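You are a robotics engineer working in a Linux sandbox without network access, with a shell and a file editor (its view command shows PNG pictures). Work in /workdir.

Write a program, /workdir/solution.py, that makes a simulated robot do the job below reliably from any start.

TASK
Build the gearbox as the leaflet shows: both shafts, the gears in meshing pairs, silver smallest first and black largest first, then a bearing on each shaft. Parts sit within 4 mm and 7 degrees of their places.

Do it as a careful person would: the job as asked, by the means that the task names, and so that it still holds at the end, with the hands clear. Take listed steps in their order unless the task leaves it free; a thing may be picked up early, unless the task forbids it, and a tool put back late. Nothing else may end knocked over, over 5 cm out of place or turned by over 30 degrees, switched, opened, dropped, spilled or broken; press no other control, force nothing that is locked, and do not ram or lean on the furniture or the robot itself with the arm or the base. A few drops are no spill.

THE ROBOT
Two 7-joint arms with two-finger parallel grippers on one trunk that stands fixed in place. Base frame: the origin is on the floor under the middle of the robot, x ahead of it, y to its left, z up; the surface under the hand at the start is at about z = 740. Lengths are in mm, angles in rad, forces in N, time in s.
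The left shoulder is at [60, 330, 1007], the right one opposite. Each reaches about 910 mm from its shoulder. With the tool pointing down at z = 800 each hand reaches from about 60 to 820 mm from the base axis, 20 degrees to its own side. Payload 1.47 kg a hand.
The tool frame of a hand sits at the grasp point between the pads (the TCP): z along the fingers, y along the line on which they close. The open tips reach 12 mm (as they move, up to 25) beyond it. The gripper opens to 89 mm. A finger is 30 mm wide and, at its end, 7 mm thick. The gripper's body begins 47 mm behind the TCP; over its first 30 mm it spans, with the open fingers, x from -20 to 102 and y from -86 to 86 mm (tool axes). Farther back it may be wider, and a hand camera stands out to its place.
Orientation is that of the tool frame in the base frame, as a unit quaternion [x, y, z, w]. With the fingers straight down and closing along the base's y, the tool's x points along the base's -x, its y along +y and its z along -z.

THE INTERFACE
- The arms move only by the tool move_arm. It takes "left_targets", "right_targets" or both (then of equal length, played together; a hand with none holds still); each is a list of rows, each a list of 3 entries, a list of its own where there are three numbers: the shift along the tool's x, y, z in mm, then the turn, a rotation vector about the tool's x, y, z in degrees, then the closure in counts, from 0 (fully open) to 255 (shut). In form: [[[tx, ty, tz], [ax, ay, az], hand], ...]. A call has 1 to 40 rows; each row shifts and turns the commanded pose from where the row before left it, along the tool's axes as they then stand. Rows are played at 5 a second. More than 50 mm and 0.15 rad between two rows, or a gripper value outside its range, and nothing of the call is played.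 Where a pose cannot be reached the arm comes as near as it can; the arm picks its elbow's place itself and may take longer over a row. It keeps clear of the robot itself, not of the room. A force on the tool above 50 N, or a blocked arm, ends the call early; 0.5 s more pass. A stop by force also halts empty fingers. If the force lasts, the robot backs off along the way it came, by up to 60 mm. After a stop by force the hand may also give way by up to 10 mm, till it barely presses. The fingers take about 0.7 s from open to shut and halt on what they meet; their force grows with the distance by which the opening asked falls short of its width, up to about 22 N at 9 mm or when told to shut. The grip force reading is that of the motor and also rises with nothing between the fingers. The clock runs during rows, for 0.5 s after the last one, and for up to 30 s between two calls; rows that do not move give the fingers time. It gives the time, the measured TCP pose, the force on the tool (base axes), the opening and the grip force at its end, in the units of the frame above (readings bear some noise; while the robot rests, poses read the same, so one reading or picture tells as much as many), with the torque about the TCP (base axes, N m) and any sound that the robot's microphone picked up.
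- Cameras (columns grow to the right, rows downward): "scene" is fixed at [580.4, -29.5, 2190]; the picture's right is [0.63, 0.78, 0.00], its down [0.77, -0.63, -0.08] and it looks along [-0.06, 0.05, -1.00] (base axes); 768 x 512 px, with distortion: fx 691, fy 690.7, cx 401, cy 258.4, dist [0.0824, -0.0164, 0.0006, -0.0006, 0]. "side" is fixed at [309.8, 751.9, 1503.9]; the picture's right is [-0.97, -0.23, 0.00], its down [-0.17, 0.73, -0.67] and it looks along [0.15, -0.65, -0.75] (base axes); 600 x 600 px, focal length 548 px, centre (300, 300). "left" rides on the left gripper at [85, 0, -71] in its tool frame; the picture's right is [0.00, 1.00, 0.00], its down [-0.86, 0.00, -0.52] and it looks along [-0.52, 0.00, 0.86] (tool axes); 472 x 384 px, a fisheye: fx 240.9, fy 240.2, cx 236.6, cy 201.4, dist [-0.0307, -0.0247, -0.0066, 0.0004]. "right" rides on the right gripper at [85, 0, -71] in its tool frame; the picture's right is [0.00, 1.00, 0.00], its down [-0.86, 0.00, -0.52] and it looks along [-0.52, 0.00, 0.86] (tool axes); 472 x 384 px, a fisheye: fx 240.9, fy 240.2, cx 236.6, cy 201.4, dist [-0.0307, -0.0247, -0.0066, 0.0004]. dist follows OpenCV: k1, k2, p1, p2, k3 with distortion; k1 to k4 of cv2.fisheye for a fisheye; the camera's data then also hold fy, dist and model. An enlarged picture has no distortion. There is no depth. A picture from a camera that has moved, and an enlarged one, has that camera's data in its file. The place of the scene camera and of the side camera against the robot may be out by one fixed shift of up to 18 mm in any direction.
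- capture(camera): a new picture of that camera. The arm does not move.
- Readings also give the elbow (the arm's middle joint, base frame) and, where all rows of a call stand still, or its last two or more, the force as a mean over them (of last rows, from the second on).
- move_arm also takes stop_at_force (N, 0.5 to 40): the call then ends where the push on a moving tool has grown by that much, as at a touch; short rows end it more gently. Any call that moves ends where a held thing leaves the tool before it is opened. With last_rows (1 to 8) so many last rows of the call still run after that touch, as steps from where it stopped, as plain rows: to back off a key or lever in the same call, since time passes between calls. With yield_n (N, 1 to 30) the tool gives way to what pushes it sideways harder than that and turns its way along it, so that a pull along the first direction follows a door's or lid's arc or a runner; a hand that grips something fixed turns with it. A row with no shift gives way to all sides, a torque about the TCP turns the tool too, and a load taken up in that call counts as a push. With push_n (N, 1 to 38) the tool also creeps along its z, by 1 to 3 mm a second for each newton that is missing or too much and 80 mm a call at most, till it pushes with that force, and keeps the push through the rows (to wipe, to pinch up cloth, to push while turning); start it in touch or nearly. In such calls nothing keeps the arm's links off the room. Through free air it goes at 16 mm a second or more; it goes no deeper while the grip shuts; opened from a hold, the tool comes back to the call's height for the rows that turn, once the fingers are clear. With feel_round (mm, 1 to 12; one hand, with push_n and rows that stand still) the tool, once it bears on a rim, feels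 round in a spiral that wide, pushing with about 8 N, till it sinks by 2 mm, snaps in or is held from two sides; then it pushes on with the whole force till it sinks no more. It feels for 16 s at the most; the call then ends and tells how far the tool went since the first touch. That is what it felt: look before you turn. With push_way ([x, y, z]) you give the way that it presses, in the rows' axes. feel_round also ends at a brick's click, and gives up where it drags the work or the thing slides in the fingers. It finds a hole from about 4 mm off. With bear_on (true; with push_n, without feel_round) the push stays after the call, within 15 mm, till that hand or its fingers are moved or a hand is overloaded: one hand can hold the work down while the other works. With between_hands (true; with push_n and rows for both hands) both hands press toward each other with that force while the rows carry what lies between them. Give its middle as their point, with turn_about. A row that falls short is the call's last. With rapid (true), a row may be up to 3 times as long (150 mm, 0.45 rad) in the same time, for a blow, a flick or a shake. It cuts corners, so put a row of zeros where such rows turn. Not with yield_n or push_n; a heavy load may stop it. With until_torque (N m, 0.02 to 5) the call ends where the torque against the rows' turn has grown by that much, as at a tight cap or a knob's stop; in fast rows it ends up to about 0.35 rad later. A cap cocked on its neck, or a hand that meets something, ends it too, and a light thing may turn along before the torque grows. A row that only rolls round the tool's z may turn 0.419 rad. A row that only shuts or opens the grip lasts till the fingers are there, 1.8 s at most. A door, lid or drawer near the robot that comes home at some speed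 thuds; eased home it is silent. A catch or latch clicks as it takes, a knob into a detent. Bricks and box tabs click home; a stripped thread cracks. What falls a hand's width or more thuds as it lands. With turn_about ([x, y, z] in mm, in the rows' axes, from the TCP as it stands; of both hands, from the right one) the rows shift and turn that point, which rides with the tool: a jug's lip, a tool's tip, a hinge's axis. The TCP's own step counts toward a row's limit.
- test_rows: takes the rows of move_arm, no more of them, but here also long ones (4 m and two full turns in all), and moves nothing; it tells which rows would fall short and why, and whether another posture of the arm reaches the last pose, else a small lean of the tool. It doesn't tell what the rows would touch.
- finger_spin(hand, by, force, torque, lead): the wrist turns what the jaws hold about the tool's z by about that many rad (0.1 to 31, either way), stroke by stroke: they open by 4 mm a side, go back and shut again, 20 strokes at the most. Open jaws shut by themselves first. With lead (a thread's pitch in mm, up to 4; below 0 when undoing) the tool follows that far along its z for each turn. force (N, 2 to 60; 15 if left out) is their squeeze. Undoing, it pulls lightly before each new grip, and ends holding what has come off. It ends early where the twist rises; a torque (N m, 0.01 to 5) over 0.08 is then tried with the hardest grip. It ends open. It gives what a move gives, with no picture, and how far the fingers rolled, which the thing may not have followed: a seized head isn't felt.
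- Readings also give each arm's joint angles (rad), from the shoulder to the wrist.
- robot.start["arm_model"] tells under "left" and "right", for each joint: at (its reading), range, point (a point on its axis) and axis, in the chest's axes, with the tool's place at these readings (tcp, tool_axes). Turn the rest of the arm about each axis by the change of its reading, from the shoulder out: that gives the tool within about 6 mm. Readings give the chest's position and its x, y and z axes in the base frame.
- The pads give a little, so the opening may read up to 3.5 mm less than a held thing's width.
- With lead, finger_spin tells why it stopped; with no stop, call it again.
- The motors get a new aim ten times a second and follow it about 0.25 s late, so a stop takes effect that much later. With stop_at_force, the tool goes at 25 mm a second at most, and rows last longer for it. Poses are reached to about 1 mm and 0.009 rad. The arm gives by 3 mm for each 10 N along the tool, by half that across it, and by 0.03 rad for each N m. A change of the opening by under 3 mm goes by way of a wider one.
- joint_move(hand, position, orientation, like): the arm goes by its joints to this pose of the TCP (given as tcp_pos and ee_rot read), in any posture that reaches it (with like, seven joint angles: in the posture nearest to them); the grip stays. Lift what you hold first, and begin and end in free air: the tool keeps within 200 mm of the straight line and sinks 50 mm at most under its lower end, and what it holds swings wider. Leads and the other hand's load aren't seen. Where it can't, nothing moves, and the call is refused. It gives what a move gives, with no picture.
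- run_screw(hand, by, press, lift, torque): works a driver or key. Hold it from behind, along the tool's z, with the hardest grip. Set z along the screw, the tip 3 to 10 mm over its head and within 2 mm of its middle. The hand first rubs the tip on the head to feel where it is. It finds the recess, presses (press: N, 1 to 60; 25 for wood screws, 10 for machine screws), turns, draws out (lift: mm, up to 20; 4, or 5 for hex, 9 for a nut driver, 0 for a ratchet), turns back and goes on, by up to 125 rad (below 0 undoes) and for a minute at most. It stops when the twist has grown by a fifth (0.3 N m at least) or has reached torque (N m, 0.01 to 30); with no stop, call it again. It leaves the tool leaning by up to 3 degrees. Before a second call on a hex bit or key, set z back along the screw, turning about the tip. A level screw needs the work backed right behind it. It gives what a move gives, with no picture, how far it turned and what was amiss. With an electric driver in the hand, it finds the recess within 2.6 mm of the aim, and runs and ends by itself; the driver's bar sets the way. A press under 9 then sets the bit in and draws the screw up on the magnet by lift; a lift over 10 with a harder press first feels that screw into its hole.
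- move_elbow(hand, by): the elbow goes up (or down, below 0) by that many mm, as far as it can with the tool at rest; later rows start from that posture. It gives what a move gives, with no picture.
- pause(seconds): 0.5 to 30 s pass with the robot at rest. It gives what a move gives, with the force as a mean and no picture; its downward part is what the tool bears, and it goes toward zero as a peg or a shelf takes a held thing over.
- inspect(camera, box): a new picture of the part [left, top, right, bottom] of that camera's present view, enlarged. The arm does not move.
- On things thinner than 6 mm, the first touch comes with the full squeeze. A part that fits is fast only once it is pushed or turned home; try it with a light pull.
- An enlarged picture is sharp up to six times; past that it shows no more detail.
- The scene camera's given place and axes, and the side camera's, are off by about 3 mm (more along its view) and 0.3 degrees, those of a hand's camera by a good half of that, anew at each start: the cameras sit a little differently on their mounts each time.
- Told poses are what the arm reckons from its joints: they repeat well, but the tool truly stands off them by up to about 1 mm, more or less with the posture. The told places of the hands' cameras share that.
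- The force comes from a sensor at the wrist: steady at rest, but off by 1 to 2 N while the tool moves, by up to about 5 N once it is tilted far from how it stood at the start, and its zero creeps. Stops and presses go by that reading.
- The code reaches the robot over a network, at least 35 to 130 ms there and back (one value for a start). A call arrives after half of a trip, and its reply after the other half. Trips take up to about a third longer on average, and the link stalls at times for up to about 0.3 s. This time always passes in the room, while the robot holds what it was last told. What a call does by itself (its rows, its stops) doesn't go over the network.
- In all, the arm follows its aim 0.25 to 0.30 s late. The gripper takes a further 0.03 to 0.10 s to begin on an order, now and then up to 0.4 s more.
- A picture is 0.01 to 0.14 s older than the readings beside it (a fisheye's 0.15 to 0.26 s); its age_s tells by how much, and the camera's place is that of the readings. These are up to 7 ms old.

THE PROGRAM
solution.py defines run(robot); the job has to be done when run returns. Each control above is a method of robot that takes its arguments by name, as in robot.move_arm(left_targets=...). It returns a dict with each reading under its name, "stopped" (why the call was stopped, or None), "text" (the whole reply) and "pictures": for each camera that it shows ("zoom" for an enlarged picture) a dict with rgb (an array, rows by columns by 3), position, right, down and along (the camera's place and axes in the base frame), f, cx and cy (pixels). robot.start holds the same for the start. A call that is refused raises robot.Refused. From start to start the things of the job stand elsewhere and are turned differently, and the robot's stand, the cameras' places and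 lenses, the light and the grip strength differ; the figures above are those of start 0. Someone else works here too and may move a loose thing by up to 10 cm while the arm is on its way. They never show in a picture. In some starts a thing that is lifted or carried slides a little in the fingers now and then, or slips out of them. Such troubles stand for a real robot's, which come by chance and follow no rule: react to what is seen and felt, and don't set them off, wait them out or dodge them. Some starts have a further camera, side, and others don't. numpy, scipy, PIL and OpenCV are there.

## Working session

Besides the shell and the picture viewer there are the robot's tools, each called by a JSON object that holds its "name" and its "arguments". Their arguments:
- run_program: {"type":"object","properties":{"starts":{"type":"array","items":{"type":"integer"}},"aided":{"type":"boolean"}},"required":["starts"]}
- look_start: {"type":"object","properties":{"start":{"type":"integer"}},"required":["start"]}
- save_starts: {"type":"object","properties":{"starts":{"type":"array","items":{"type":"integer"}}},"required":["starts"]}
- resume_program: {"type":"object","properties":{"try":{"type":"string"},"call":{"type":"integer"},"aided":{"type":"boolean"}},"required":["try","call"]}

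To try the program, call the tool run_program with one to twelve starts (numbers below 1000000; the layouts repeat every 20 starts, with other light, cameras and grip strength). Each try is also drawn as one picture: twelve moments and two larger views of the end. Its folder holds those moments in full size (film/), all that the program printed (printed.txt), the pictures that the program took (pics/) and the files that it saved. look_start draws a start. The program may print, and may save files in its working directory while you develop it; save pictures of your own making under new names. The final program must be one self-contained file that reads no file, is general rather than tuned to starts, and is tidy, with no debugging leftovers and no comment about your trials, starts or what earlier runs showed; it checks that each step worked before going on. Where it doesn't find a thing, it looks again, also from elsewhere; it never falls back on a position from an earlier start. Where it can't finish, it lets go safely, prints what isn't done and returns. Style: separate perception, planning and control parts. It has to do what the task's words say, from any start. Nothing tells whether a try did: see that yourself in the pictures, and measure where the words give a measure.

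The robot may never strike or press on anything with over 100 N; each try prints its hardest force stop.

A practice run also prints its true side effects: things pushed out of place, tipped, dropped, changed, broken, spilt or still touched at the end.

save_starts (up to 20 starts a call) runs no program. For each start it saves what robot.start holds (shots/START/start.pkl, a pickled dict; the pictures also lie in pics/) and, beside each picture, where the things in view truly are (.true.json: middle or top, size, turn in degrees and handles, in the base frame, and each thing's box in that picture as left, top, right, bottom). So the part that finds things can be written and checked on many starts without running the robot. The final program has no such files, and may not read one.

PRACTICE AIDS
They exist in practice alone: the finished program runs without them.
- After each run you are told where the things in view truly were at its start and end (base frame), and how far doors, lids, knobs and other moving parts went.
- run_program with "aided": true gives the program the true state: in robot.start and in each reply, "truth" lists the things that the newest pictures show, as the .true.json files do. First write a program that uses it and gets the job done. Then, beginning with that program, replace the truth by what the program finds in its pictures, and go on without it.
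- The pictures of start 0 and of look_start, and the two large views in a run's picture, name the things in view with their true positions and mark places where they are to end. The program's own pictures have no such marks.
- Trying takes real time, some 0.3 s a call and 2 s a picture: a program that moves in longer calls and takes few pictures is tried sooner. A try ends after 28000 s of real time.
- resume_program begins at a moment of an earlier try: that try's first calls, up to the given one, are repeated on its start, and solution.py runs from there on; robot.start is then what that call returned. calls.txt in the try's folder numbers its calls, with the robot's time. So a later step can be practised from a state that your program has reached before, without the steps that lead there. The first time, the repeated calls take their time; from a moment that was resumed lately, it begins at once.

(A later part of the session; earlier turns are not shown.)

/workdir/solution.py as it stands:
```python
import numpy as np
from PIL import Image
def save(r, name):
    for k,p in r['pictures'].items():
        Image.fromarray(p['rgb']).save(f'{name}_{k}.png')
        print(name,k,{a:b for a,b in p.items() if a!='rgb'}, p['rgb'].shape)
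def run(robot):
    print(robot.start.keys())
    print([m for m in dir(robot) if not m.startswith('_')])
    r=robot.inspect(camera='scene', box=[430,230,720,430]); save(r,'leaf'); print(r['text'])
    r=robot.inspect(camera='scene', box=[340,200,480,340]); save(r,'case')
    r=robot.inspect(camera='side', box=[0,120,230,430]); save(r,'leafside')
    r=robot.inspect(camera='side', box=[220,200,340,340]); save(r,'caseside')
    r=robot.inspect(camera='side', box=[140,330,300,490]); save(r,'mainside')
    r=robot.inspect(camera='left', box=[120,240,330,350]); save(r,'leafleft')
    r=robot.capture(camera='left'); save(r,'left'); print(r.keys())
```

View /workdir/runs/003_start0/film.png

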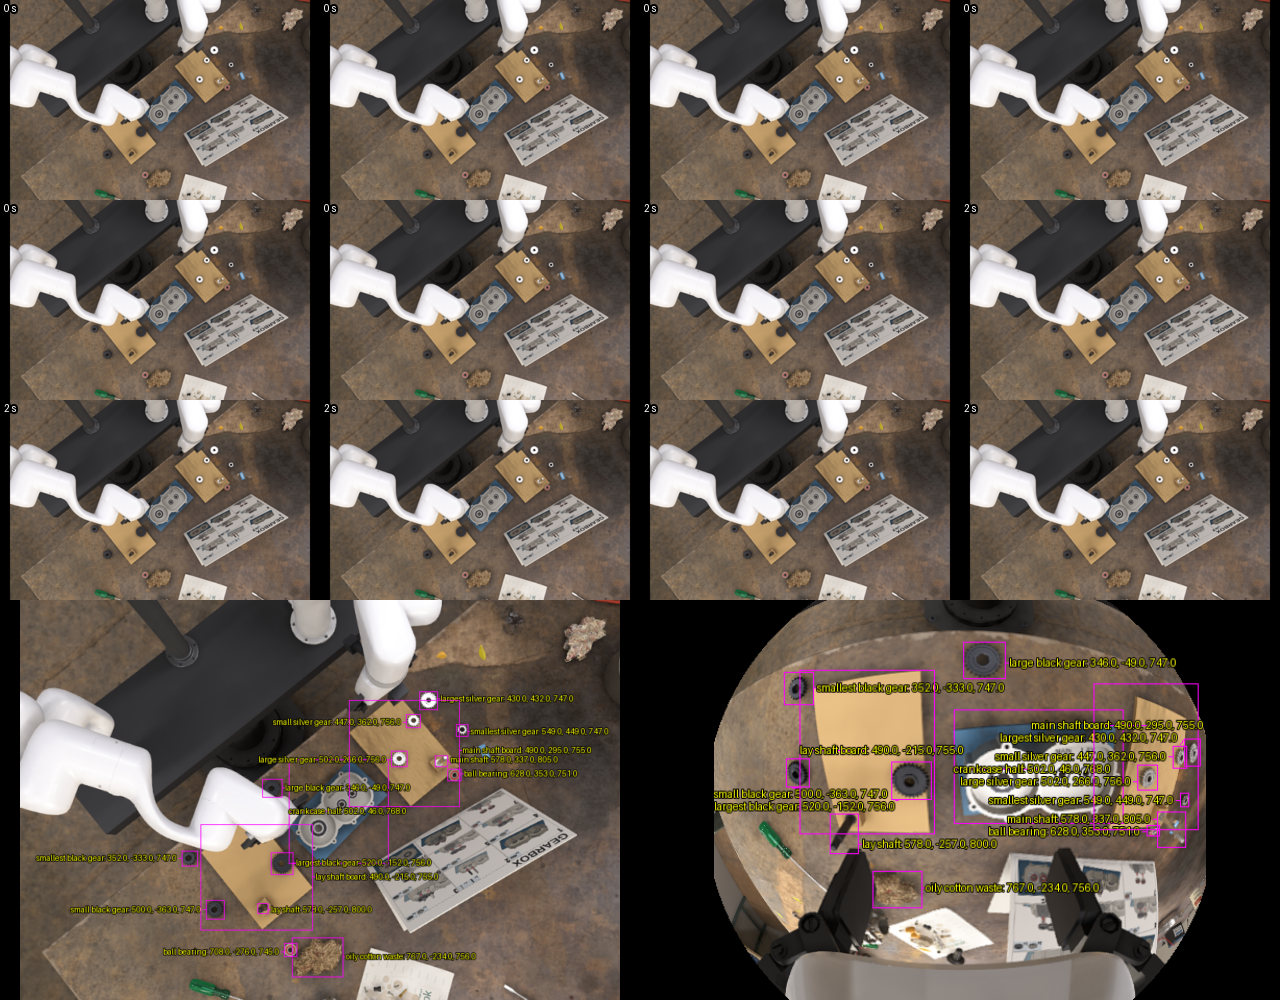

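View /workdir/runs/003_start0/leaf_zoom.png

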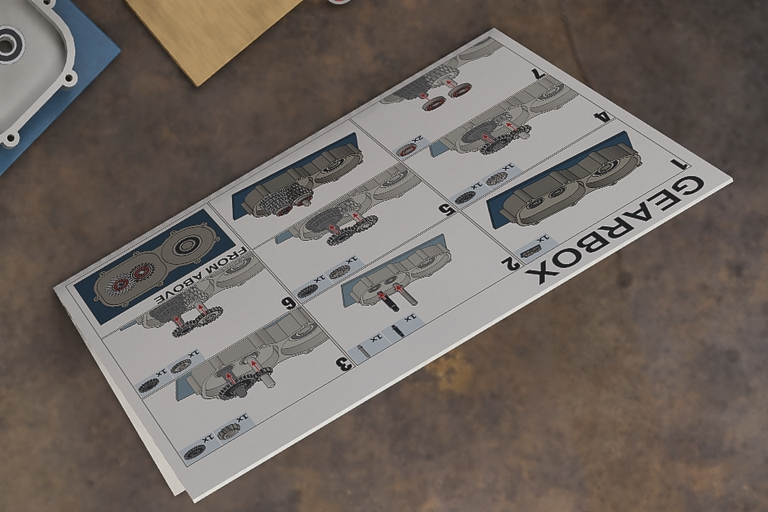

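View /workdir/runs/003_start0/case_zoom.png

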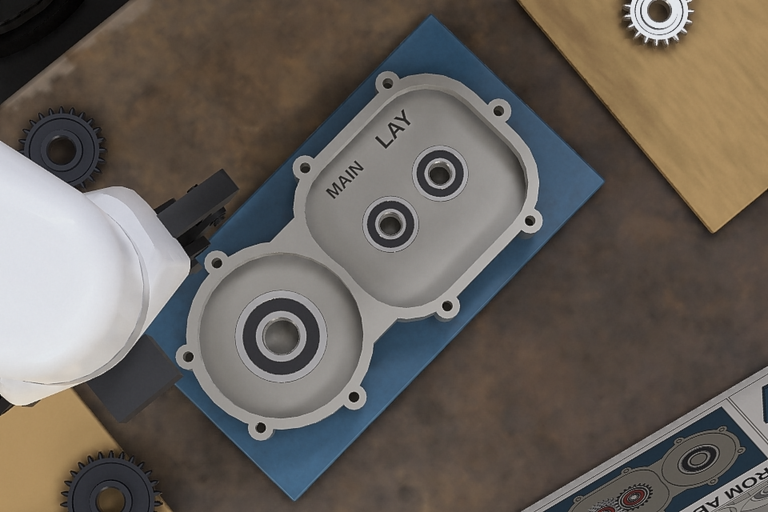

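View /workdir/runs/003_start0/caseside_zoom.png

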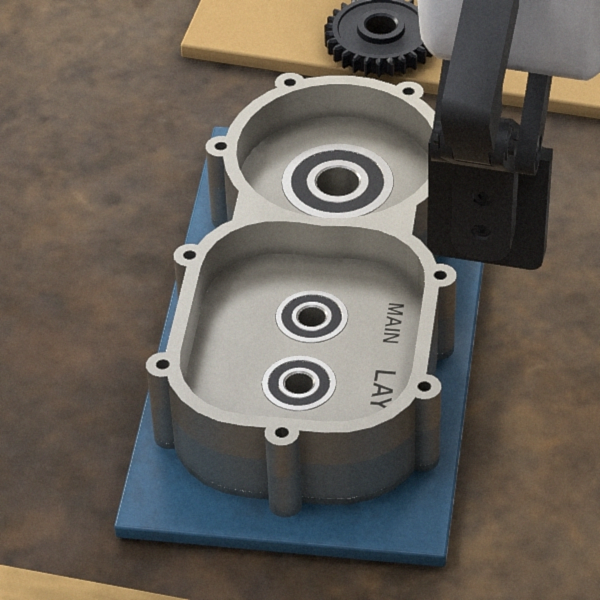

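View /workdir/runs/003_start0/mainside_zoom.png

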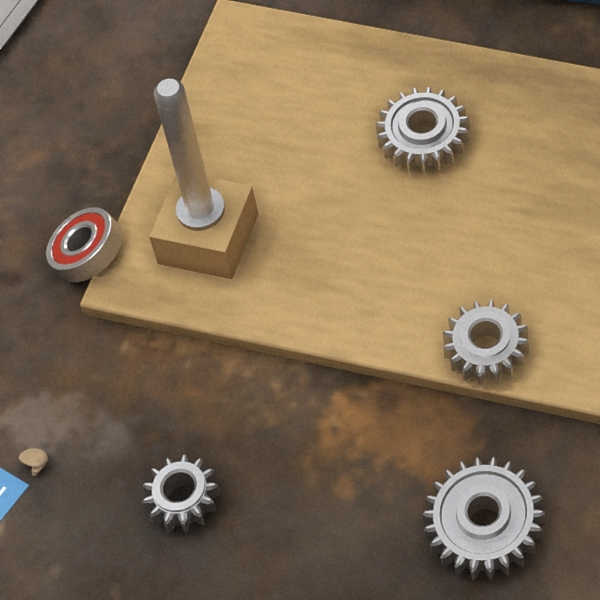

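```bash
mkdir -p /workdir/dev && cd /workdir && cat > dev/base.py <<'EOF'
import numpy as np, pickle
from PIL import Image
from scipy.spatial.transform import Rotation as Rot
np.set_printoptions(precision=2, suppress=True, linewidth=200)
def down(yaw_deg, pitch=0.0, roll=0.0):
    R0=np.diag([-1.,1.,-1.])
    return Rot.from_euler('z',yaw_deg,degrees=True).as_matrix()@R0@Rot.from_euler('yx',[pitch,roll],degrees=True).as_matrix()
class Rig:
    def __init__(s, robot):
        s.robot=robot; s.last=robot.start; s.grip={'left':0,'right':0}; s.n=0
    def pose(s,h):
        return np.array(s.last[h+'_tcp_pos'],float), Rot.from_quat(s.last[h+'_ee_rot']).as_matrix()
    def rows(s,h,p1,R1=None,step=45,rstep=0.13,grip=None,frm=None):
        p0,R0=frm or s.pose(h)
        if R1 is None: R1=R0
        rv=Rot.from_matrix(R0.T@R1).as_rotvec()
        n=int(max(1,np.ceil(np.linalg.norm(p1-p0)/step),np.ceil(np.linalg.norm(rv)/rstep)))
        out=[];R=R0
        g=s.grip[h] if grip is None else grip
        for i in range(n):
            out.append([(R.T@(np.array(p1)-p0)/n).tolist(),np.degrees(rv/n).tolist(),int(g)])
            R=R@Rot.from_rotvec(rv/n).as_matrix()
        s.grip[h]=g
        return out
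    def raw(s,h,rows,**k):
        s.last=s.robot.move_arm(**{h+'_targets':rows},**k); s.grip[h]=rows[-1][2]
        return s.last
    def go(s,h,p,R=None,step=45,grip=None,say=True,**k):
        p=np.array(p,float)
        r=s.raw(h,s.rows(h,p,R,step,grip=grip),**k)
        q,Q=s.pose(h)
        if say: print('go',h,p,'err',q-p,'rot', None if R is None else np.degrees(Rot.from_matrix(Q@R.T).as_rotvec()),'F',r[h+'_ft_force'],'open',r[h+'_opening'],r[h+'_grasp_force'],r['stopped'],'t',r['time'])
        return r
    def close(s,h,g,n=4):
        r=s.raw(h,[[[0,0,0],[0,0,0],int(g)]]*n)
        print('grip',g,r[h+'_opening'],r[h+'_grasp_force'],r[h+'_ft_force'],r[h+'_tcp_pos'])
        return r
    def keep(s,r,name):
        for k,p in r['pictures'].items():
            Image.fromarray(p['rgb']).save(f'{name}.png')
            d=dict(p); d['last']={a:b for a,b in s.last.items() if a not in('pictures','arm_model')}; d['truth']=r.get('truth')
            pickle.dump(d,open(f'{name}.pkl','wb'))
    def cap(s,c,name):
        r=s.robot.capture(camera=c); s.keep(r,name); return r
    def zoom(s,c,box,name):
        r=s.robot.inspect(camera=c,box=[int(b) for b in box]); s.keep(r,name); print(name,r['text']); return r
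EOF
cat > dev/e1.py <<'EOF'
def run(robot):
    g=Rig(robot)
    r=g.go('left',[600,190,1000],down(0,-25))
    print(r['text']); print(r.keys(), r['pictures'].keys())
    g.cap('left','leaf')
    g.zoom('left',[60,20,240,200],'leafA')
    g.zoom('left',[220,20,400,200],'leafB')
    g.zoom('left',[60,150,240,330],'leafC')
    g.zoom('left',[220,150,400,330],'leafD')
    for i in range(3):
        r=g.raw('left',[[[0,0,0],[0,0,0],0]]); print(r['left_tcp_pos'],r['left_ee_rot'],r['time'])
    g.go('left',[400,300,1000],down(0))
    g.go('right',[500,60,900],down(0))
    g.cap('right','case')
    for c in [0,50,100,150,200,230,255]:
        g.close('right',c)
        g.cap('right',f'fing{c}')
    g.zoom('side',[180,130,380,330],'sidegrip')
EOF
cat dev/base.py dev/e1.py > solution.py
```

```text
(no output)
```

{"name": "run_program", "arguments": {"starts": [0]}}

```text
start 0: the program ran to its end; ended at 23 s after 27 calls; force stops 0; side effects: none; picture: runs/004_start0/film.png
truly, at the start (base frame, mm): crankcase half middle [502.0, 46.0, 768.0], turned 96.0 degrees; main shaft middle [578.0, 337.0, 805.0], turned -90.0 degrees; smallest silver gear middle [549.0, 449.0, 747.0], turned -105.0 degrees; small silver gear middle [447.0, 362.0, 756.0], turned 7.0 degrees; large silver gear middle [502.0, 266.0, 756.0], turned -139.0 degrees; largest silver gear middle [430.0, 432.0, 747.0], turned -150.0 degrees; ball bearing middle [628.0, 353.0, 751.0], turned 127.0 degrees; lay shaft middle [578.0, -257.0, 800.0], turned -90.0 degrees; largest black gear middle [520.0, -152.0, 756.0], turned 21.0 degrees; large black gear middle [346.0, -49.0, 747.0], turned -143.0 degrees; small black gear middle [500.0, -363.0, 747.0], turned 150.0 degrees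; smallest black gear middle [352.0, -333.0, 747.0], turned 151.0 degrees; ball bearing middle [708.0, -276.0, 745.0], turned 25.0 degrees; lay shaft board middle [490.0, -215.0, 755.0], turned -90.0 degrees; main shaft board middle [490.0, 295.0, 755.0], turned -90.0 degrees; oily cotton waste middle [767.0, -234.0, 756.0]
truly, at the end (base frame, mm): crankcase half middle [502.0, 46.0, 768.0], turned 96.0 degrees; main shaft middle [578.0, 337.0, 805.0], turned -90.0 degrees; smallest silver gear middle [549.0, 449.0, 747.0], turned -105.0 degrees; small silver gear middle [447.0, 362.0, 756.0], turned 7.0 degrees; large silver gear middle [502.0, 266.0, 756.0], turned -139.0 degrees; largest silver gear middle [430.0, 432.0, 747.0], turned -150.0 degrees; ball bearing middle [628.0, 353.0, 751.0], turned 127.0 degrees; lay shaft middle [578.0, -257.0, 800.0], turned -90.0 degrees; largest black gear middle [520.0, -152.0, 756.0], turned 21.0 degrees; large black gear middle [346.0, -49.0, 747.0], turned -143.0 degrees; small black gear middle [500.0, -363.0, 747.0], turned 150.0 degrees; smallest black gear middle [352.0, -333.0, 747.0], turned 151.0 degrees; ball bearing middle [708.0, -276.0, 745.0], turned 25.0 degrees; main shaft board middle [490.0, 295.0, 755.0], turned -90.0 degrees; lay shaft board middle [490.0, -215.0, 755.0], turned -90.0 degrees; gearbox leaflet middle [799.0, 207.0, 873.0], turned -99.0 degrees
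go left [ 600.  190. 1000.] err [-0.2 -0.3  0. ] rot [ 0.02  0.18 -0.11] F [-0.2, -0.7, 1.1] open 88.8 0.0 None t 1.9
time: 1.9
left_tcp_pos: [599.8, 189.7, 1000.0]
left_ee_rot: [0.001, 0.977, 0.0, 0.215]
left_ft_force: [-0.2, -0.7, 1.1]
left_moment: [0.08, 0.02, 0.03]
left_opening: 88.8
left_grasp_force: 0.0
left_joint angles: [1.37, 0.009, -1.087, 2.093, -0.187, 0.635, -2.731]
left_elbow: [110.9, 313.1, 1300.0]
right_tcp_pos: [456.2, -78.6, 1016.5]
right_ee_rot: [0.0, 1.0, 0.0, 0.0]
right_ft_force: [-0.4, 0.2, 0.0]
right_moment: [-0.03, -0.05, 0.0]
right_opening: 88.8
right_grasp_force: 0.0
right_joint angles: [0.494, -0.028, 0.072, 1.93, 0.002, 1.239, -2.576]
right_elbow: [97.0, -306.0, 1301.0]
left joints allow a turn about the tool's z of: [0.175, -6.283]
chest position: [-0.0, -0.1, 1006.9]
chest axes: [[1.0, -0.0001, 0.0001], [0.0001, 1.0, 0.0001], [-0.0001, -0.0001, 1.0]]
dict_keys(['stopped', 'text', 'time', 'left_tcp_pos', 'left_ee_rot', 'left_ft_force', 'left_moment', 'left_opening', 'left_grasp_force', 'left_joint angles', 'left_elbow', 'right_tcp_pos', 'right_ee_rot', 'right_ft_force', 'right_moment', 'right_opening', 'right_grasp_force', 'right_joint angles', 'right_elbow', "left joints allow a turn about the tool's z of", 'chest position', 'chest axes', 'pictures']) dict_keys([])
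leafA 0.91 times; it has an f, cx and cy of its own
leafB 1.31 times; it has an f, cx and cy of its own
leafC 1.68 times; it has an f, cx and cy of its own
leafD 1.82 times; it has an f, cx and cy of its own
[599.9, 189.9, 1000.1] [0.0, 0.976, -0.001, 0.216] 3.6
[599.9, 189.9, 1000.0] [0.0, 0.976, -0.001, 0.216] 4.4
[599.9, 189.9, 1000.1] [0.0, 0.976, -0.001, 0.216] 5.2
go left [ 400.  300. 1000.] err [-0.2 -0.1  0.4] rot [ 0.   -0.46 -0.23] F [0.1, -0.2, 0.5] open 88.8 0.0 None t 7.0
go right [500.  60. 900.] err [ 0.5 -0.5  1.1] rot [0. 0. 0.] F [-0.2, 0.1, -0.3] open 88.8 0.0 None t 9.4
grip 0 88.8 0.2 [-0.2, 0.1, -0.2] [500.3, 59.5, 899.9]
grip 50 72.0 0.1 [-0.2, 0.0, -0.1] [501.0, 60.0, 899.9]
grip 100 54.0 0.1 [-0.4, 0.0, -0.1] [501.0, 60.0, 899.9]
grip 150 36.8 0.0 [-0.2, -0.2, 0.1] [501.0, 60.0, 899.8]
grip 200 18.8 0.0 [-0.5, -0.1, 0.1] [501.0, 60.0, 899.8]
grip 230 7.6 0.1 [-0.3, -0.1, 0.1] [500.9, 60.0, 899.9]
grip 255 0.0 17.8 [-0.3, -0.1, 0.1] [500.9, 60.0, 899.9]
sidegrip 3.00 times; it has an f, cx and cy of its own
```

```bash
cd /workdir && cat > dev/mont.py <<'EOF'
import sys
from PIL import Image, ImageDraw
out=sys.argv[1]; cols=int(sys.argv[2]); fs=sys.argv[3:]
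import os
S=float(os.environ.get('S',1))
ims=[Image.open(f).convert('RGB') for f in fs]
ims=[i.resize((int(i.width*S),int(i.height*S)),Image.LANCZOS) if S!=1 else i for i in ims]
w=max(i.width for i in ims); h=max(i.height for i in ims)
M=Image.new('RGB',(w*cols,h*((len(ims)+cols-1)//cols)))
for k,i in enumerate(ims):
    M.paste(i,(w*(k%cols),h*(k//cols)))
    ImageDraw.Draw(M).text((w*(k%cols)+3,h*(k//cols)+3),'/'.join(fs[k].split('/')[-1:]),fill=(255,255,0))
M.save(out)
EOF
cd runs/004_start0 && python3 ../../dev/mont.py /tmp/m.png 3 leaf.png leafC.png leafD.png fing0.png fing150.png fing255.png
```

```text
(no output)
```

View /tmp/m.png

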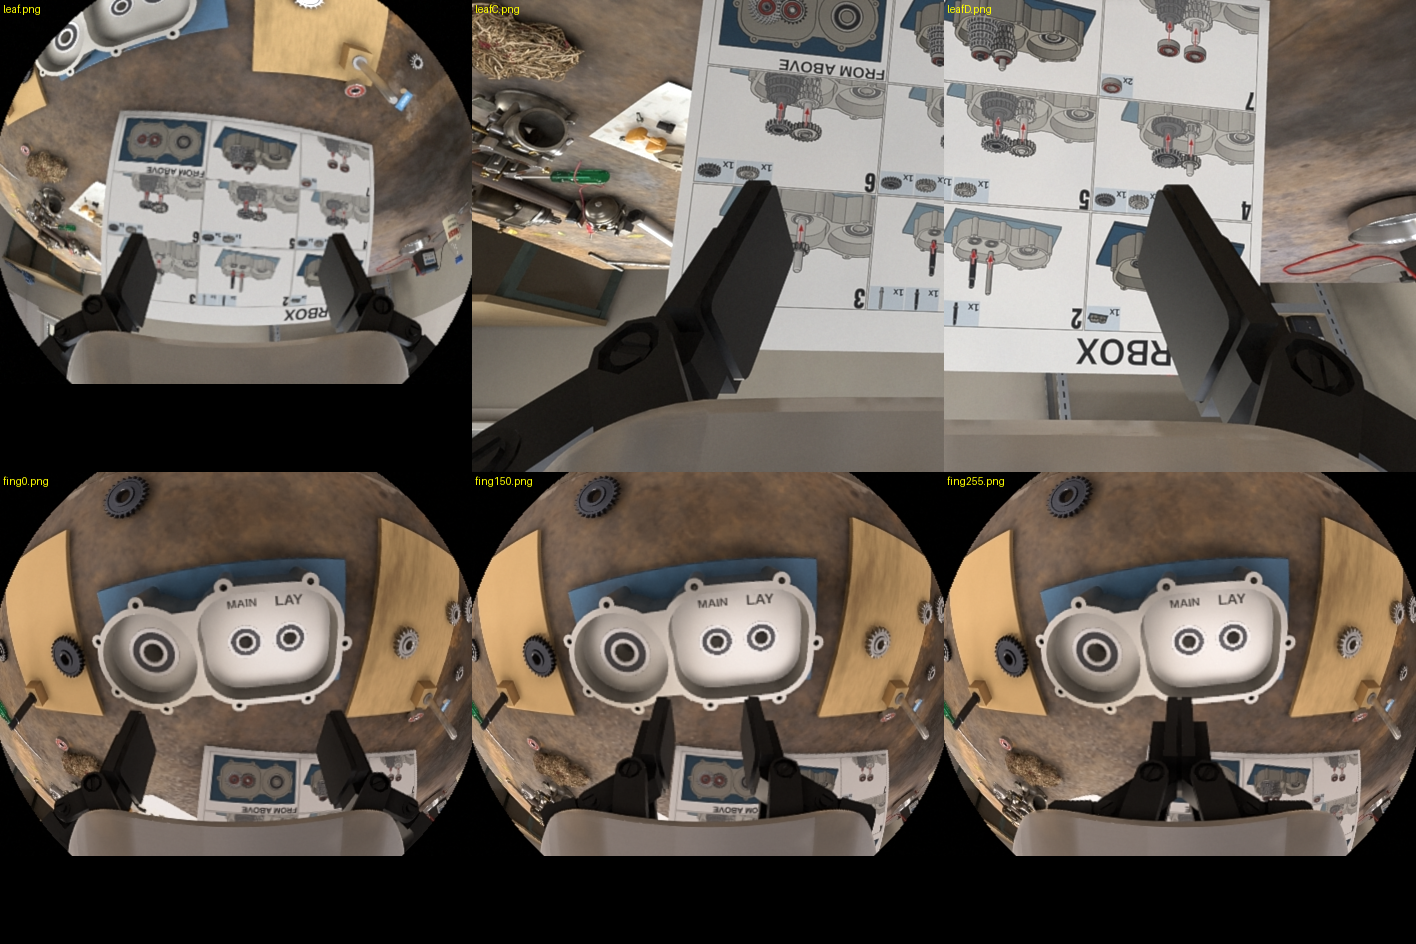

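View /workdir/runs/004_start0/sidegrip.png

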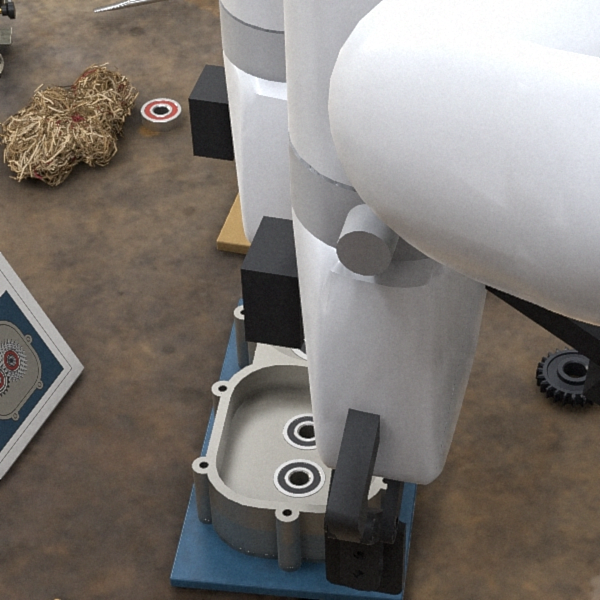

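```bash
cd /workdir && cat >> dev/base.py <<'EOF'
def project(pic,P):
    P=np.atleast_2d(P)-pic['position']
    x,y,z=P@pic['right'],P@pic['down'],P@pic['along']
    f=pic['f']; fy=pic.get('fy',f)
    if pic.get('model')=='fisheye':
        r=np.hypot(x,y)+1e-12; t=np.arctan2(r,z); k=pic['dist']
        td=t*(1+k[0]*t**2+k[1]*t**4+k[2]*t**6+k[3]*t**8)
        a,b=x/r*td,y/r*td
    else:
        a,b=x/z,y/z
        if pic.get('model')=='radial':
            k1,k2,p1,p2,k3=pic['dist']; r2=a*a+b*b; s=1+k1*r2+k2*r2**2+k3*r2**3
            a,b=a*s+2*p1*a*b+p2*(r2+2*a*a),b*s+p1*(r2+2*b*b)+2*p2*a*b
    return np.stack([f*a+pic['cx'],fy*b+pic['cy']],1)
def camat(g,h):
    p,R=g.pose(h); s=g.robot.start['pictures'][h]
    p0=np.array(g.robot.start[h+'_tcp_pos']); R0=Rot.from_quat(g.robot.start[h+'_ee_rot']).as_matrix()
    d=dict(s); T=R@R0.T
    d['position']=p+T@(s['position']-p0)
    for k in('right','down','along'): d[k]=T@s[k]
    return d
def zoomat(g,c,P,rad,name):
    pic=camat(g,c) if c in('left','right') else g.robot.start['pictures'][c]
    u=project(pic,np.array(P,float))[0]; r=rad*pic['f']/np.linalg.norm(np.array(P)-pic['position'])
    H,W=pic['rgb'].shape[:2]
    return g.zoom(c,[max(0,u[0]-r),max(0,u[1]-r),min(W,u[0]+r),min(H,u[1]+r)],name)
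def aim(g,h,P,dist,yaw,elev,**k):
    R=down(yaw,-(90-elev-31.2))
    al=R@np.array([-0.518,0,0.855])
    return g.go(h,np.array(P)-al*dist-R@np.array([85,0,-71]),R,**k)
EOF
cat > dev/e2.py <<'EOF'
def run(robot):
    g=Rig(robot)
    g.go('right',[400,-300,1000],down(0))
    g.go('left',[600,190,1000],down(0,-25))
    for n,b in dict(a=[120,115,205,180],b=[205,115,305,180],c=[300,120,380,185],d=[110,178,200,235],e=[205,178,305,240],f=[305,185,380,240],g=[200,240,305,300]).items():
        g.zoom('left',b,'leaf'+n)
    g.go('left',[450,300,950],down(0))
    for n,P in dict(s1=[549,449,754],s2=[447,362,763],s3=[502,266,763],s4=[430,432,754],be=[628,353,751]).items():
        g.go('left',np.array(P)+[0,0,140] ,down(20))
        zoomat(g,'left',P,30,n)
    g.go('left',[578,337,900],down(20))
    zoomat(g,'left',[578,337,850],20,'tip')
    zoomat(g,'left',[578,337,775],30,'collar')
    g.go('left',[447,362,900],down(20))
    g.go('left',[447,362,790],down(20))
    zoomat(g,'left',[447,362,760],22,'s2close')
    g.go('left',[400,400,950],down(0))
    g.go('right',[520,-152,900],down(0))
    zoomat(g,'right',[520,-152,763],35,'b4')
    g.go('right',[520,-152,795],down(0))
    zoomat(g,'right',[520,-152,763],35,'b4close')
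    g.go('right',[520,-152,900],down(0))
    g.go('right',[500,85,860],down(0))
    zoomat(g,'right',[500,85,765],45,'seats')
    g.go('right',[400,-300,1000],down(0))
    zoomat(g,'scene',[502,46,770],140,'sc_case')
    zoomat(g,'side',[578,337,810],60,'side_shaft')
EOF
cat dev/base.py dev/e2.py > solution.py
```

```text
(no output)
```

{"name": "run_program", "arguments": {"starts": [0]}}

```text
start 0: the program ran to its end; ended at 33 s after 37 calls; force stops 0; side effects: none; picture: runs/005_start0/film.png
truly, at the start (base frame, mm): crankcase half middle [502.0, 46.0, 768.0], turned 96.0 degrees; main shaft middle [578.0, 337.0, 805.0], turned -90.0 degrees; smallest silver gear middle [549.0, 449.0, 747.0], turned -105.0 degrees; small silver gear middle [447.0, 362.0, 756.0], turned 7.0 degrees; large silver gear middle [502.0, 266.0, 756.0], turned -139.0 degrees; largest silver gear middle [430.0, 432.0, 747.0], turned -150.0 degrees; ball bearing middle [628.0, 353.0, 751.0], turned 127.0 degrees; lay shaft middle [578.0, -257.0, 800.0], turned -90.0 degrees; largest black gear middle [520.0, -152.0, 756.0], turned 21.0 degrees; large black gear middle [346.0, -49.0, 747.0], turned -143.0 degrees; small black gear middle [500.0, -363.0, 747.0], turned 150.0 degrees; smallest black gear middle [352.0, -333.0, 747.0], turned 151.0 degrees; ball bearing middle [708.0, -276.0, 745.0], turned 25.0 degrees; lay shaft board middle [490.0, -215.0, 755.0], turned -90.0 degrees; main shaft board middle [490.0, 295.0, 755.0], turned -90.0 degrees; oily cotton waste middle [767.0, -234.0, 756.0]
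truly, at the end (base frame, mm): crankcase half middle [502.0, 46.0, 768.0], turned 96.0 degrees; main shaft middle [578.0, 337.0, 805.0], turned -90.0 degrees; smallest silver gear middle [549.0, 449.0, 747.0], turned -105.0 degrees; small silver gear middle [447.0, 362.0, 756.0], turned 7.0 degrees; large silver gear middle [502.0, 266.0, 756.0], turned -139.0 degrees; largest silver gear middle [430.0, 432.0, 747.0], turned -150.0 degrees; ball bearing middle [628.0, 353.0, 751.0], turned 127.0 degrees; lay shaft middle [578.0, -257.0, 800.0], turned -90.0 degrees; largest black gear middle [520.0, -152.0, 756.0], turned 21.0 degrees; large black gear middle [346.0, -49.0, 747.0], turned -143.0 degrees; small black gear middle [500.0, -363.0, 747.0], turned 150.0 degrees; smallest black gear middle [352.0, -333.0, 747.0], turned 151.0 degrees; ball bearing middle [708.0, -276.0, 745.0], turned 25.0 degrees; main shaft board middle [490.0, 295.0, 755.0], turned -90.0 degrees; fallen leaf middle [355.0, 542.0, 742.0], turned -125.0 degrees; lay shaft board middle [490.0, -215.0, 755.0], turned -90.0 degrees
s; it has an f, cx and cy of its own
leaff 4.82 times; it has an f, cx and cy of its own
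leafg 4.11 times; it has an f, cx and cy of its own
go left [450. 300. 950.] err [ 0.5 -0.7 -0.6] rot [-0.11 -0.46  0.23] F [0.1, -0.4, 0.3] open 88.8 0.1 None t 6.6
go left [549. 449. 894.] err [-0.1  0.3 -0.7] rot [ 0.02 -0.11 -0.19] F [0.1, 0.6, -0.4] open 88.8 0.0 None t 8.3
s1 7.03 times; it has an f, cx and cy of its own
go left [447. 362. 903.] err [-0.1 -0.4  0. ] rot [0.09 0.13 0.15] F [-0.4, 0.4, 0.0] open 88.8 0.1 None t 9.7
s2 7.05 times; it has an f, cx and cy of its own
go left [502. 266. 903.] err [0.4 1.3 1.2] rot [-0.06  0.34  0.28] F [-0.1, 1.0, -0.3] open 88.8 0.1 None t 11.1
s3 7.03 times; it has an f, cx and cy of its own
go left [430. 432. 894.] err [ 0.3 -0.7 -0.7] rot [ 0.06 -0.34 -0.19] F [-0.1, -0.5, 0.1] open 88.8 0.1 None t 13.0
s4 7.03 times; it has an f, cx and cy of its own
go left [628. 353. 891.] err [ 0.5 -1.1 -0.6] rot [ 0.15  0.49 -0.08] F [0.1, -0.5, -0.2] open 88.8 0.0 None t 14.8
be 7.09 times; it has an f, cx and cy of its own
go left [578. 337. 900.] err [-0.4  0.8 -0.6] rot [-0.09 -0.13 -0.08] F [0.0, 0.5, 0.2] open 88.8 0.0 None t 16.0
tip 6.99 times; it has an f, cx and cy of its own
collar 6.67 times; it has an f, cx and cy of its own
go left [447. 362. 900.] err [ 0.2 -0.9 -1. ] rot [-0.24 -0.62 -0.08] F [-0.5, 0.0, -0.2] open 88.8 0.1 None t 17.6
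go left [447. 362. 790.] err [-0.8  0.2  1.3] rot [-0.08  0.45 -0.08] F [0.0, 0.2, 0.4] open 88.8 0.2 None t 18.8
s2close 5.68 times; it has an f, cx and cy of its own
go left [400. 400. 950.] err [-1.4 -0.5 -0.5] rot [ 0.11 -0.23  0.34] F [-0.1, -0.5, 0.1] open 88.8 0.0 None t 20.4
go right [ 520. -152.  900.] err [ 0.4 -0.4  0.8] rot [0. 0. 0.] F [-0.4, 0.2, 0.1] open 88.8 0.1 None t 22.8
b4 5.97 times; it has an f, cx and cy of its own
go right [ 520. -152.  795.] err [-0.1  0.5 -0.8] rot [0. 0. 0.] F [-0.5, -0.2, 0.1] open 88.8 0.0 None t 24.9
b4close 3.38 times; it has an f, cx and cy of its own
go right [ 520. -152.  900.] err [-1.2 -0.6 -0.1] rot [0. 0. 0.] F [-0.2, 0.1, -0.2] open 88.8 0.0 None t 26.3
go right [500.  85. 860.] err [ 1.4 -0.8  0.7] rot [0. 0. 0.] F [-0.3, 0.1, -0.1] open 88.8 0.1 None t 28.9
seats 3.82 times; it has an f, cx and cy of its own
go right [ 400. -300. 1000.] err [0.  1.9 0. ] rot [0. 0. 0.] F [-0.4, 0.0, 0.1] open 88.8 0.0 None t 32.4
sc_case 3.76 times; it has an f, cx and cy of its own
side_shaft 7.69 times; it has an f, cx and cy of its own
```

```bash
cd /workdir/runs/005_start0 && python3 -c "
from PIL import Image
for n in 'abcdefg': Image.open(f'leaf{n}.png').rotate(180).save(f'/tmp/l{n}.png')
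" && python3 ../../dev/mont.py /tmp/m.png 3 /tmp/lg.png /tmp/lf.png /tmp/le.png /tmp/lc.png /tmp/lb.png /tmp/la.png; python3 ../../dev/mont.py /tmp/m2.png 3 s1.png s2.png s3.png s4.png be.png tip.png collar.png s2close.png b4.png b4close.png seats.png
```

```text
(no output)
```

View /tmp/m.png

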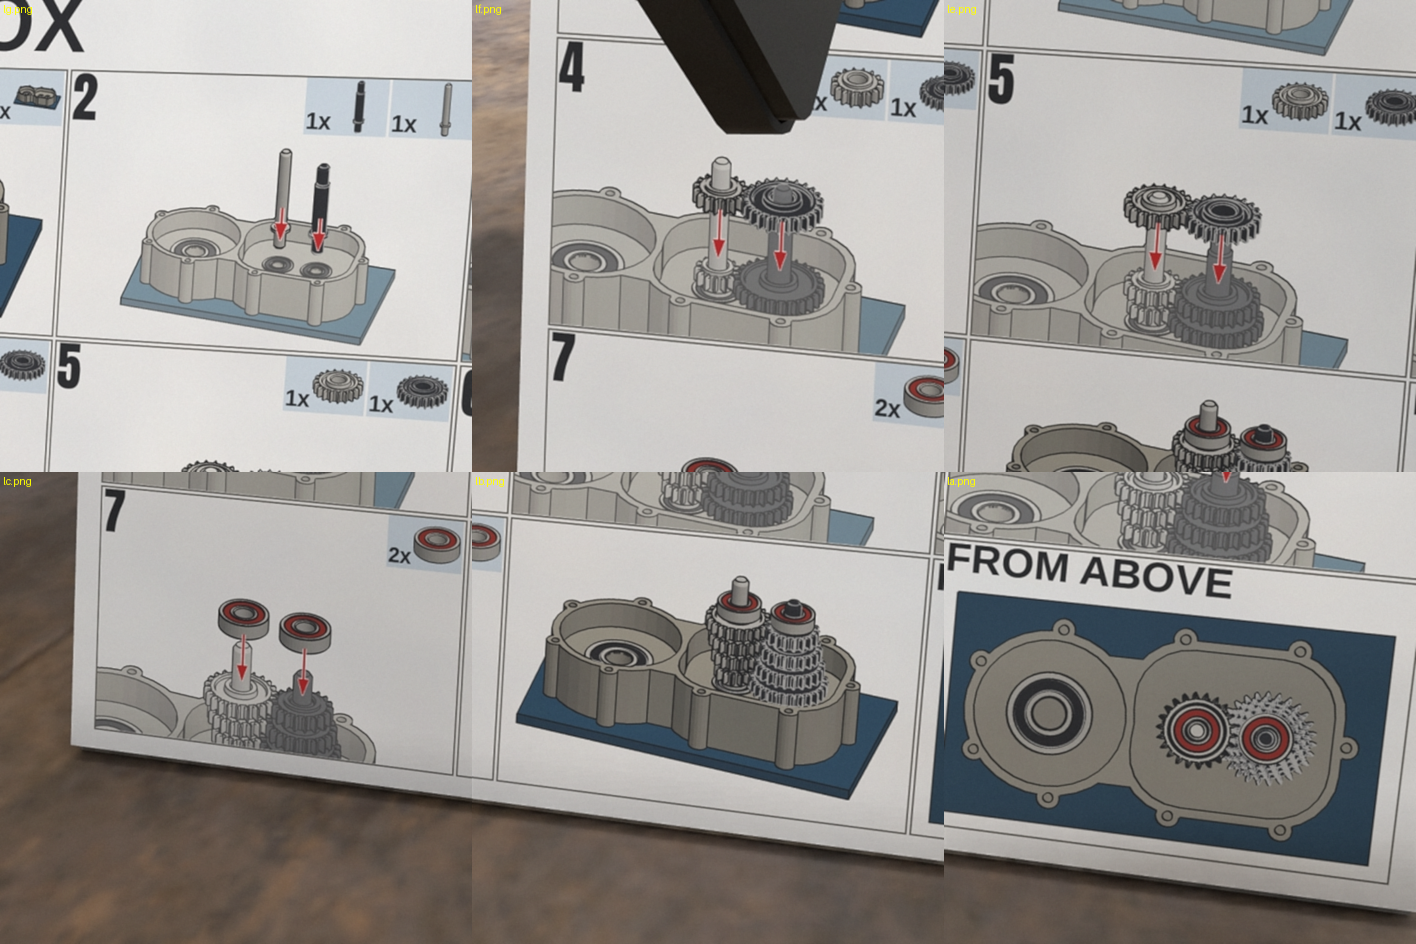

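View /tmp/m2.png

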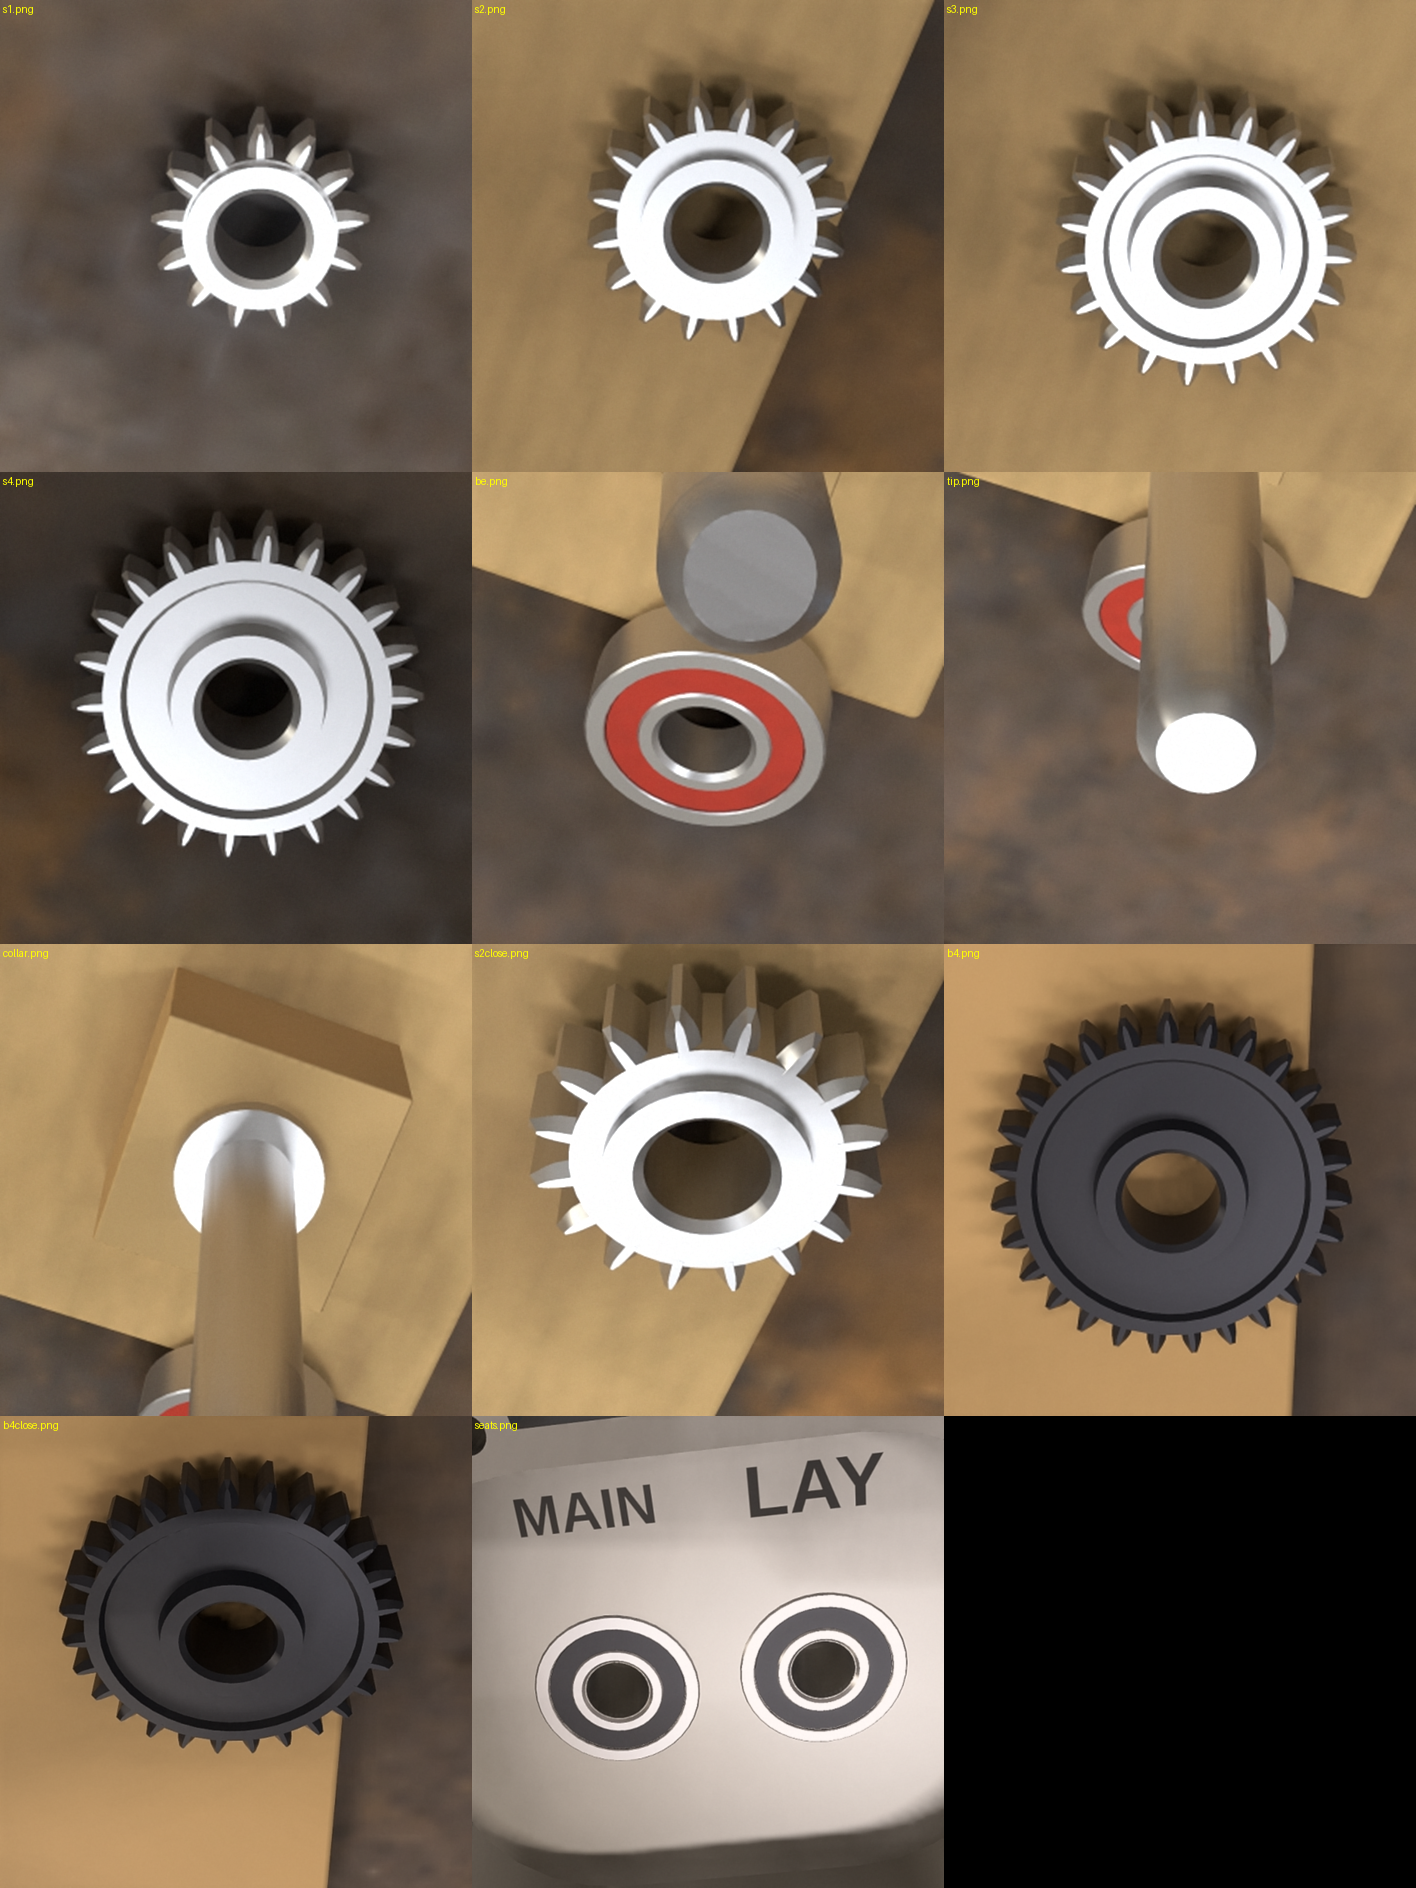

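```bash
cd /workdir && python3 -c "
import json,glob,pickle,numpy as np
np.set_printoptions(precision=3,suppress=True,linewidth=200)
for s in range(20):
    st=pickle.load(open(f'shots/{s}/start.pkl','rb'))
    p=st['pictures']['scene']; l=st['pictures']['left']
    print(s,p['position'],p['along'],p['f'],p['rgb'].shape, 'side' , st['pictures']['side']['position'] if 'side' in st['pictures'] else None, l['f'],l['cx'],l['cy'],l['position']-st['left_tcp_pos'],l['rgb'].shape)
"; S=0.46 python3 dev/mont.py /tmp/m.png 4 shots/{2,3,4,5,6,7,8,9,10,11,12,13,14,15,16,17,18,19}/pics/000_scene.png
```

```text
0 [ 580.4  -29.5 2190. ] [-0.065  0.053 -0.997] 691.0 (512, 768, 3) side [ 309.8  751.9 1503.9] 240.9 236.6 201.4 [-85.1  -0.1  70.4] (384, 472, 3)
1 [  60.4 -317.3 2097.9] [ 0.291  0.233 -0.928] 691.0 (512, 768, 3) side [ 954.3  -43.5 1607.4] 240.9 236.6 201.4 [-85.5  -0.3  70.2] (384, 472, 3)
2 [  40.9 -131.2 1777.5] [ 0.423  0.144 -0.894] 648.1 (512, 768, 3) side [ 201.5  734.4 1430.9] 240.9 236.6 201.4 [-85.3   0.1  70. ] (384, 472, 3)
3 [ 706.8   25.2 2166. ] [-0.284 -0.02  -0.959] 691.0 (512, 768, 3) side [ 187.5  920.1 1119.8] 240.9 236.6 201.4 [-84.8   0.1  70.7] (384, 472, 3)
4 [ 330.2   82.3 2144.3] [ 0.046 -0.065 -0.997] 691.0 (512, 768, 3) side [ 147.2  812.1 1109.1] 240.9 236.6 201.4 [-85.1   0.2  70.4] (384, 472, 3)
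5 [ 127.  -104.2 1807.1] [ 0.222  0.168 -0.961] 575.0 (512, 768, 3) side [ 168.7  705.5 1447.6] 240.9 236.6 201.4 [-85.1   0.1  70.3] (384, 472, 3)
6 [  23.4   63.6 2127.3] [ 0.235 -0.052 -0.971] 691.0 (512, 768, 3) side [1028.   425.8 1834.2] 240.9 236.6 201.4 [-85.1   0.4  70.4] (384, 472, 3)
7 [-136.5 -239.  2097.8] [ 0.337  0.15  -0.929] 691.0 (512, 768, 3) side [ 103.9  734.3 1395.2] 240.9 236.6 201.4 [-84.8   0.1  70.3] (384, 472, 3)
8 [ 240.6 -378.5 1825.4] [ 0.142  0.158 -0.977] 456.2 (512, 768, 3) side [  33.2 -905.2 1377.6] 240.9 236.6 201.4 [-85.2  -0.1  70.4] (384, 472, 3)
9 [ 634.9   45.5 2185.5] [-0.101 -0.117 -0.988] 691.0 (512, 768, 3) side [-160.2  815.9 2187.9] 240.9 236.6 201.4 [-84.8   0.2  70.4] (384, 472, 3)
10 [ -91.2   11.3 2113.6] [ 0.301 -0.149 -0.942] 691.0 (512, 768, 3) side [1158.6 -597.1 1714.6] 240.9 236.6 201.4 [-85.3   0.2  70.6] (384, 472, 3)
11 [  59.5 -263.9 1775.2] [ 0.392  0.143 -0.909] 656.6 (512, 768, 3) side [ 198.   609.6 1417.5] 240.9 236.6 201.4 [-85.    0.2  70.5] (384, 472, 3)
12 [  60.3 -146.2 1780.3] [ 0.386  0.075 -0.92 ] 630.0 (512, 768, 3) side [ 954.    96.7 1658.1] 240.9 236.6 201.4 [-84.9  -0.4  70.6] (384, 472, 3)
13 [ 650.7  253.2 1792.6] [-0.22  -0.141 -0.965] 473.6 (512, 768, 3) side [  68.5 -148.8 1794. ] 240.9 236.6 201.4 [-85.    0.2  70.5] (384, 472, 3)
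14 [ 767.8 -121.7 1766.3] [-0.35   0.05  -0.935] 595.6 (512, 768, 3) side [ -36.  -313.4 2089.3] 240.9 236.6 201.4 [-85.3   0.2  70. ] (384, 472, 3)
15 [ -59.9 -178.2 1766. ] [ 0.403  0.117 -0.908] 604.8 (512, 768, 3) side [ 757.  -639.  1477.4] 240.9 236.6 201.4 [-85.2   0.   70.1] (384, 472, 3)
16 [  -4.3  350.5 2117.1] [ 0.3   -0.179 -0.937] 691.0 (512, 768, 3) side [ 158.1  817.6 1446.1] 240.9 236.6 201.4 [-84.8   0.   70.5] (384, 472, 3)
17 [ 212.5   17.2 1787.3] [ 0.238  0.018 -0.971] 691.0 (512, 768, 3) side [1095.4 -242.1 1435.7] 240.9 236.6 201.4 [-84.9   0.   70.5] (384, 472, 3)
18 [ 119.9 -200.9 1748. ] [ 0.307  0.091 -0.947] 566.0 (512, 768, 3) side [ 847.1  112.6 1600.3] 240.9 236.6 201.4 [-84.9  -0.1  70.6] (384, 472, 3)
19 [ 401.5 -527.7 2109. ] [-0.002  0.32  -0.947] 622.6 (512, 768, 3) side [ 117.8  729.7 1172.8] 240.9 236.6 201.4 [-85.4   0.3  70.1] (384, 472, 3)
```

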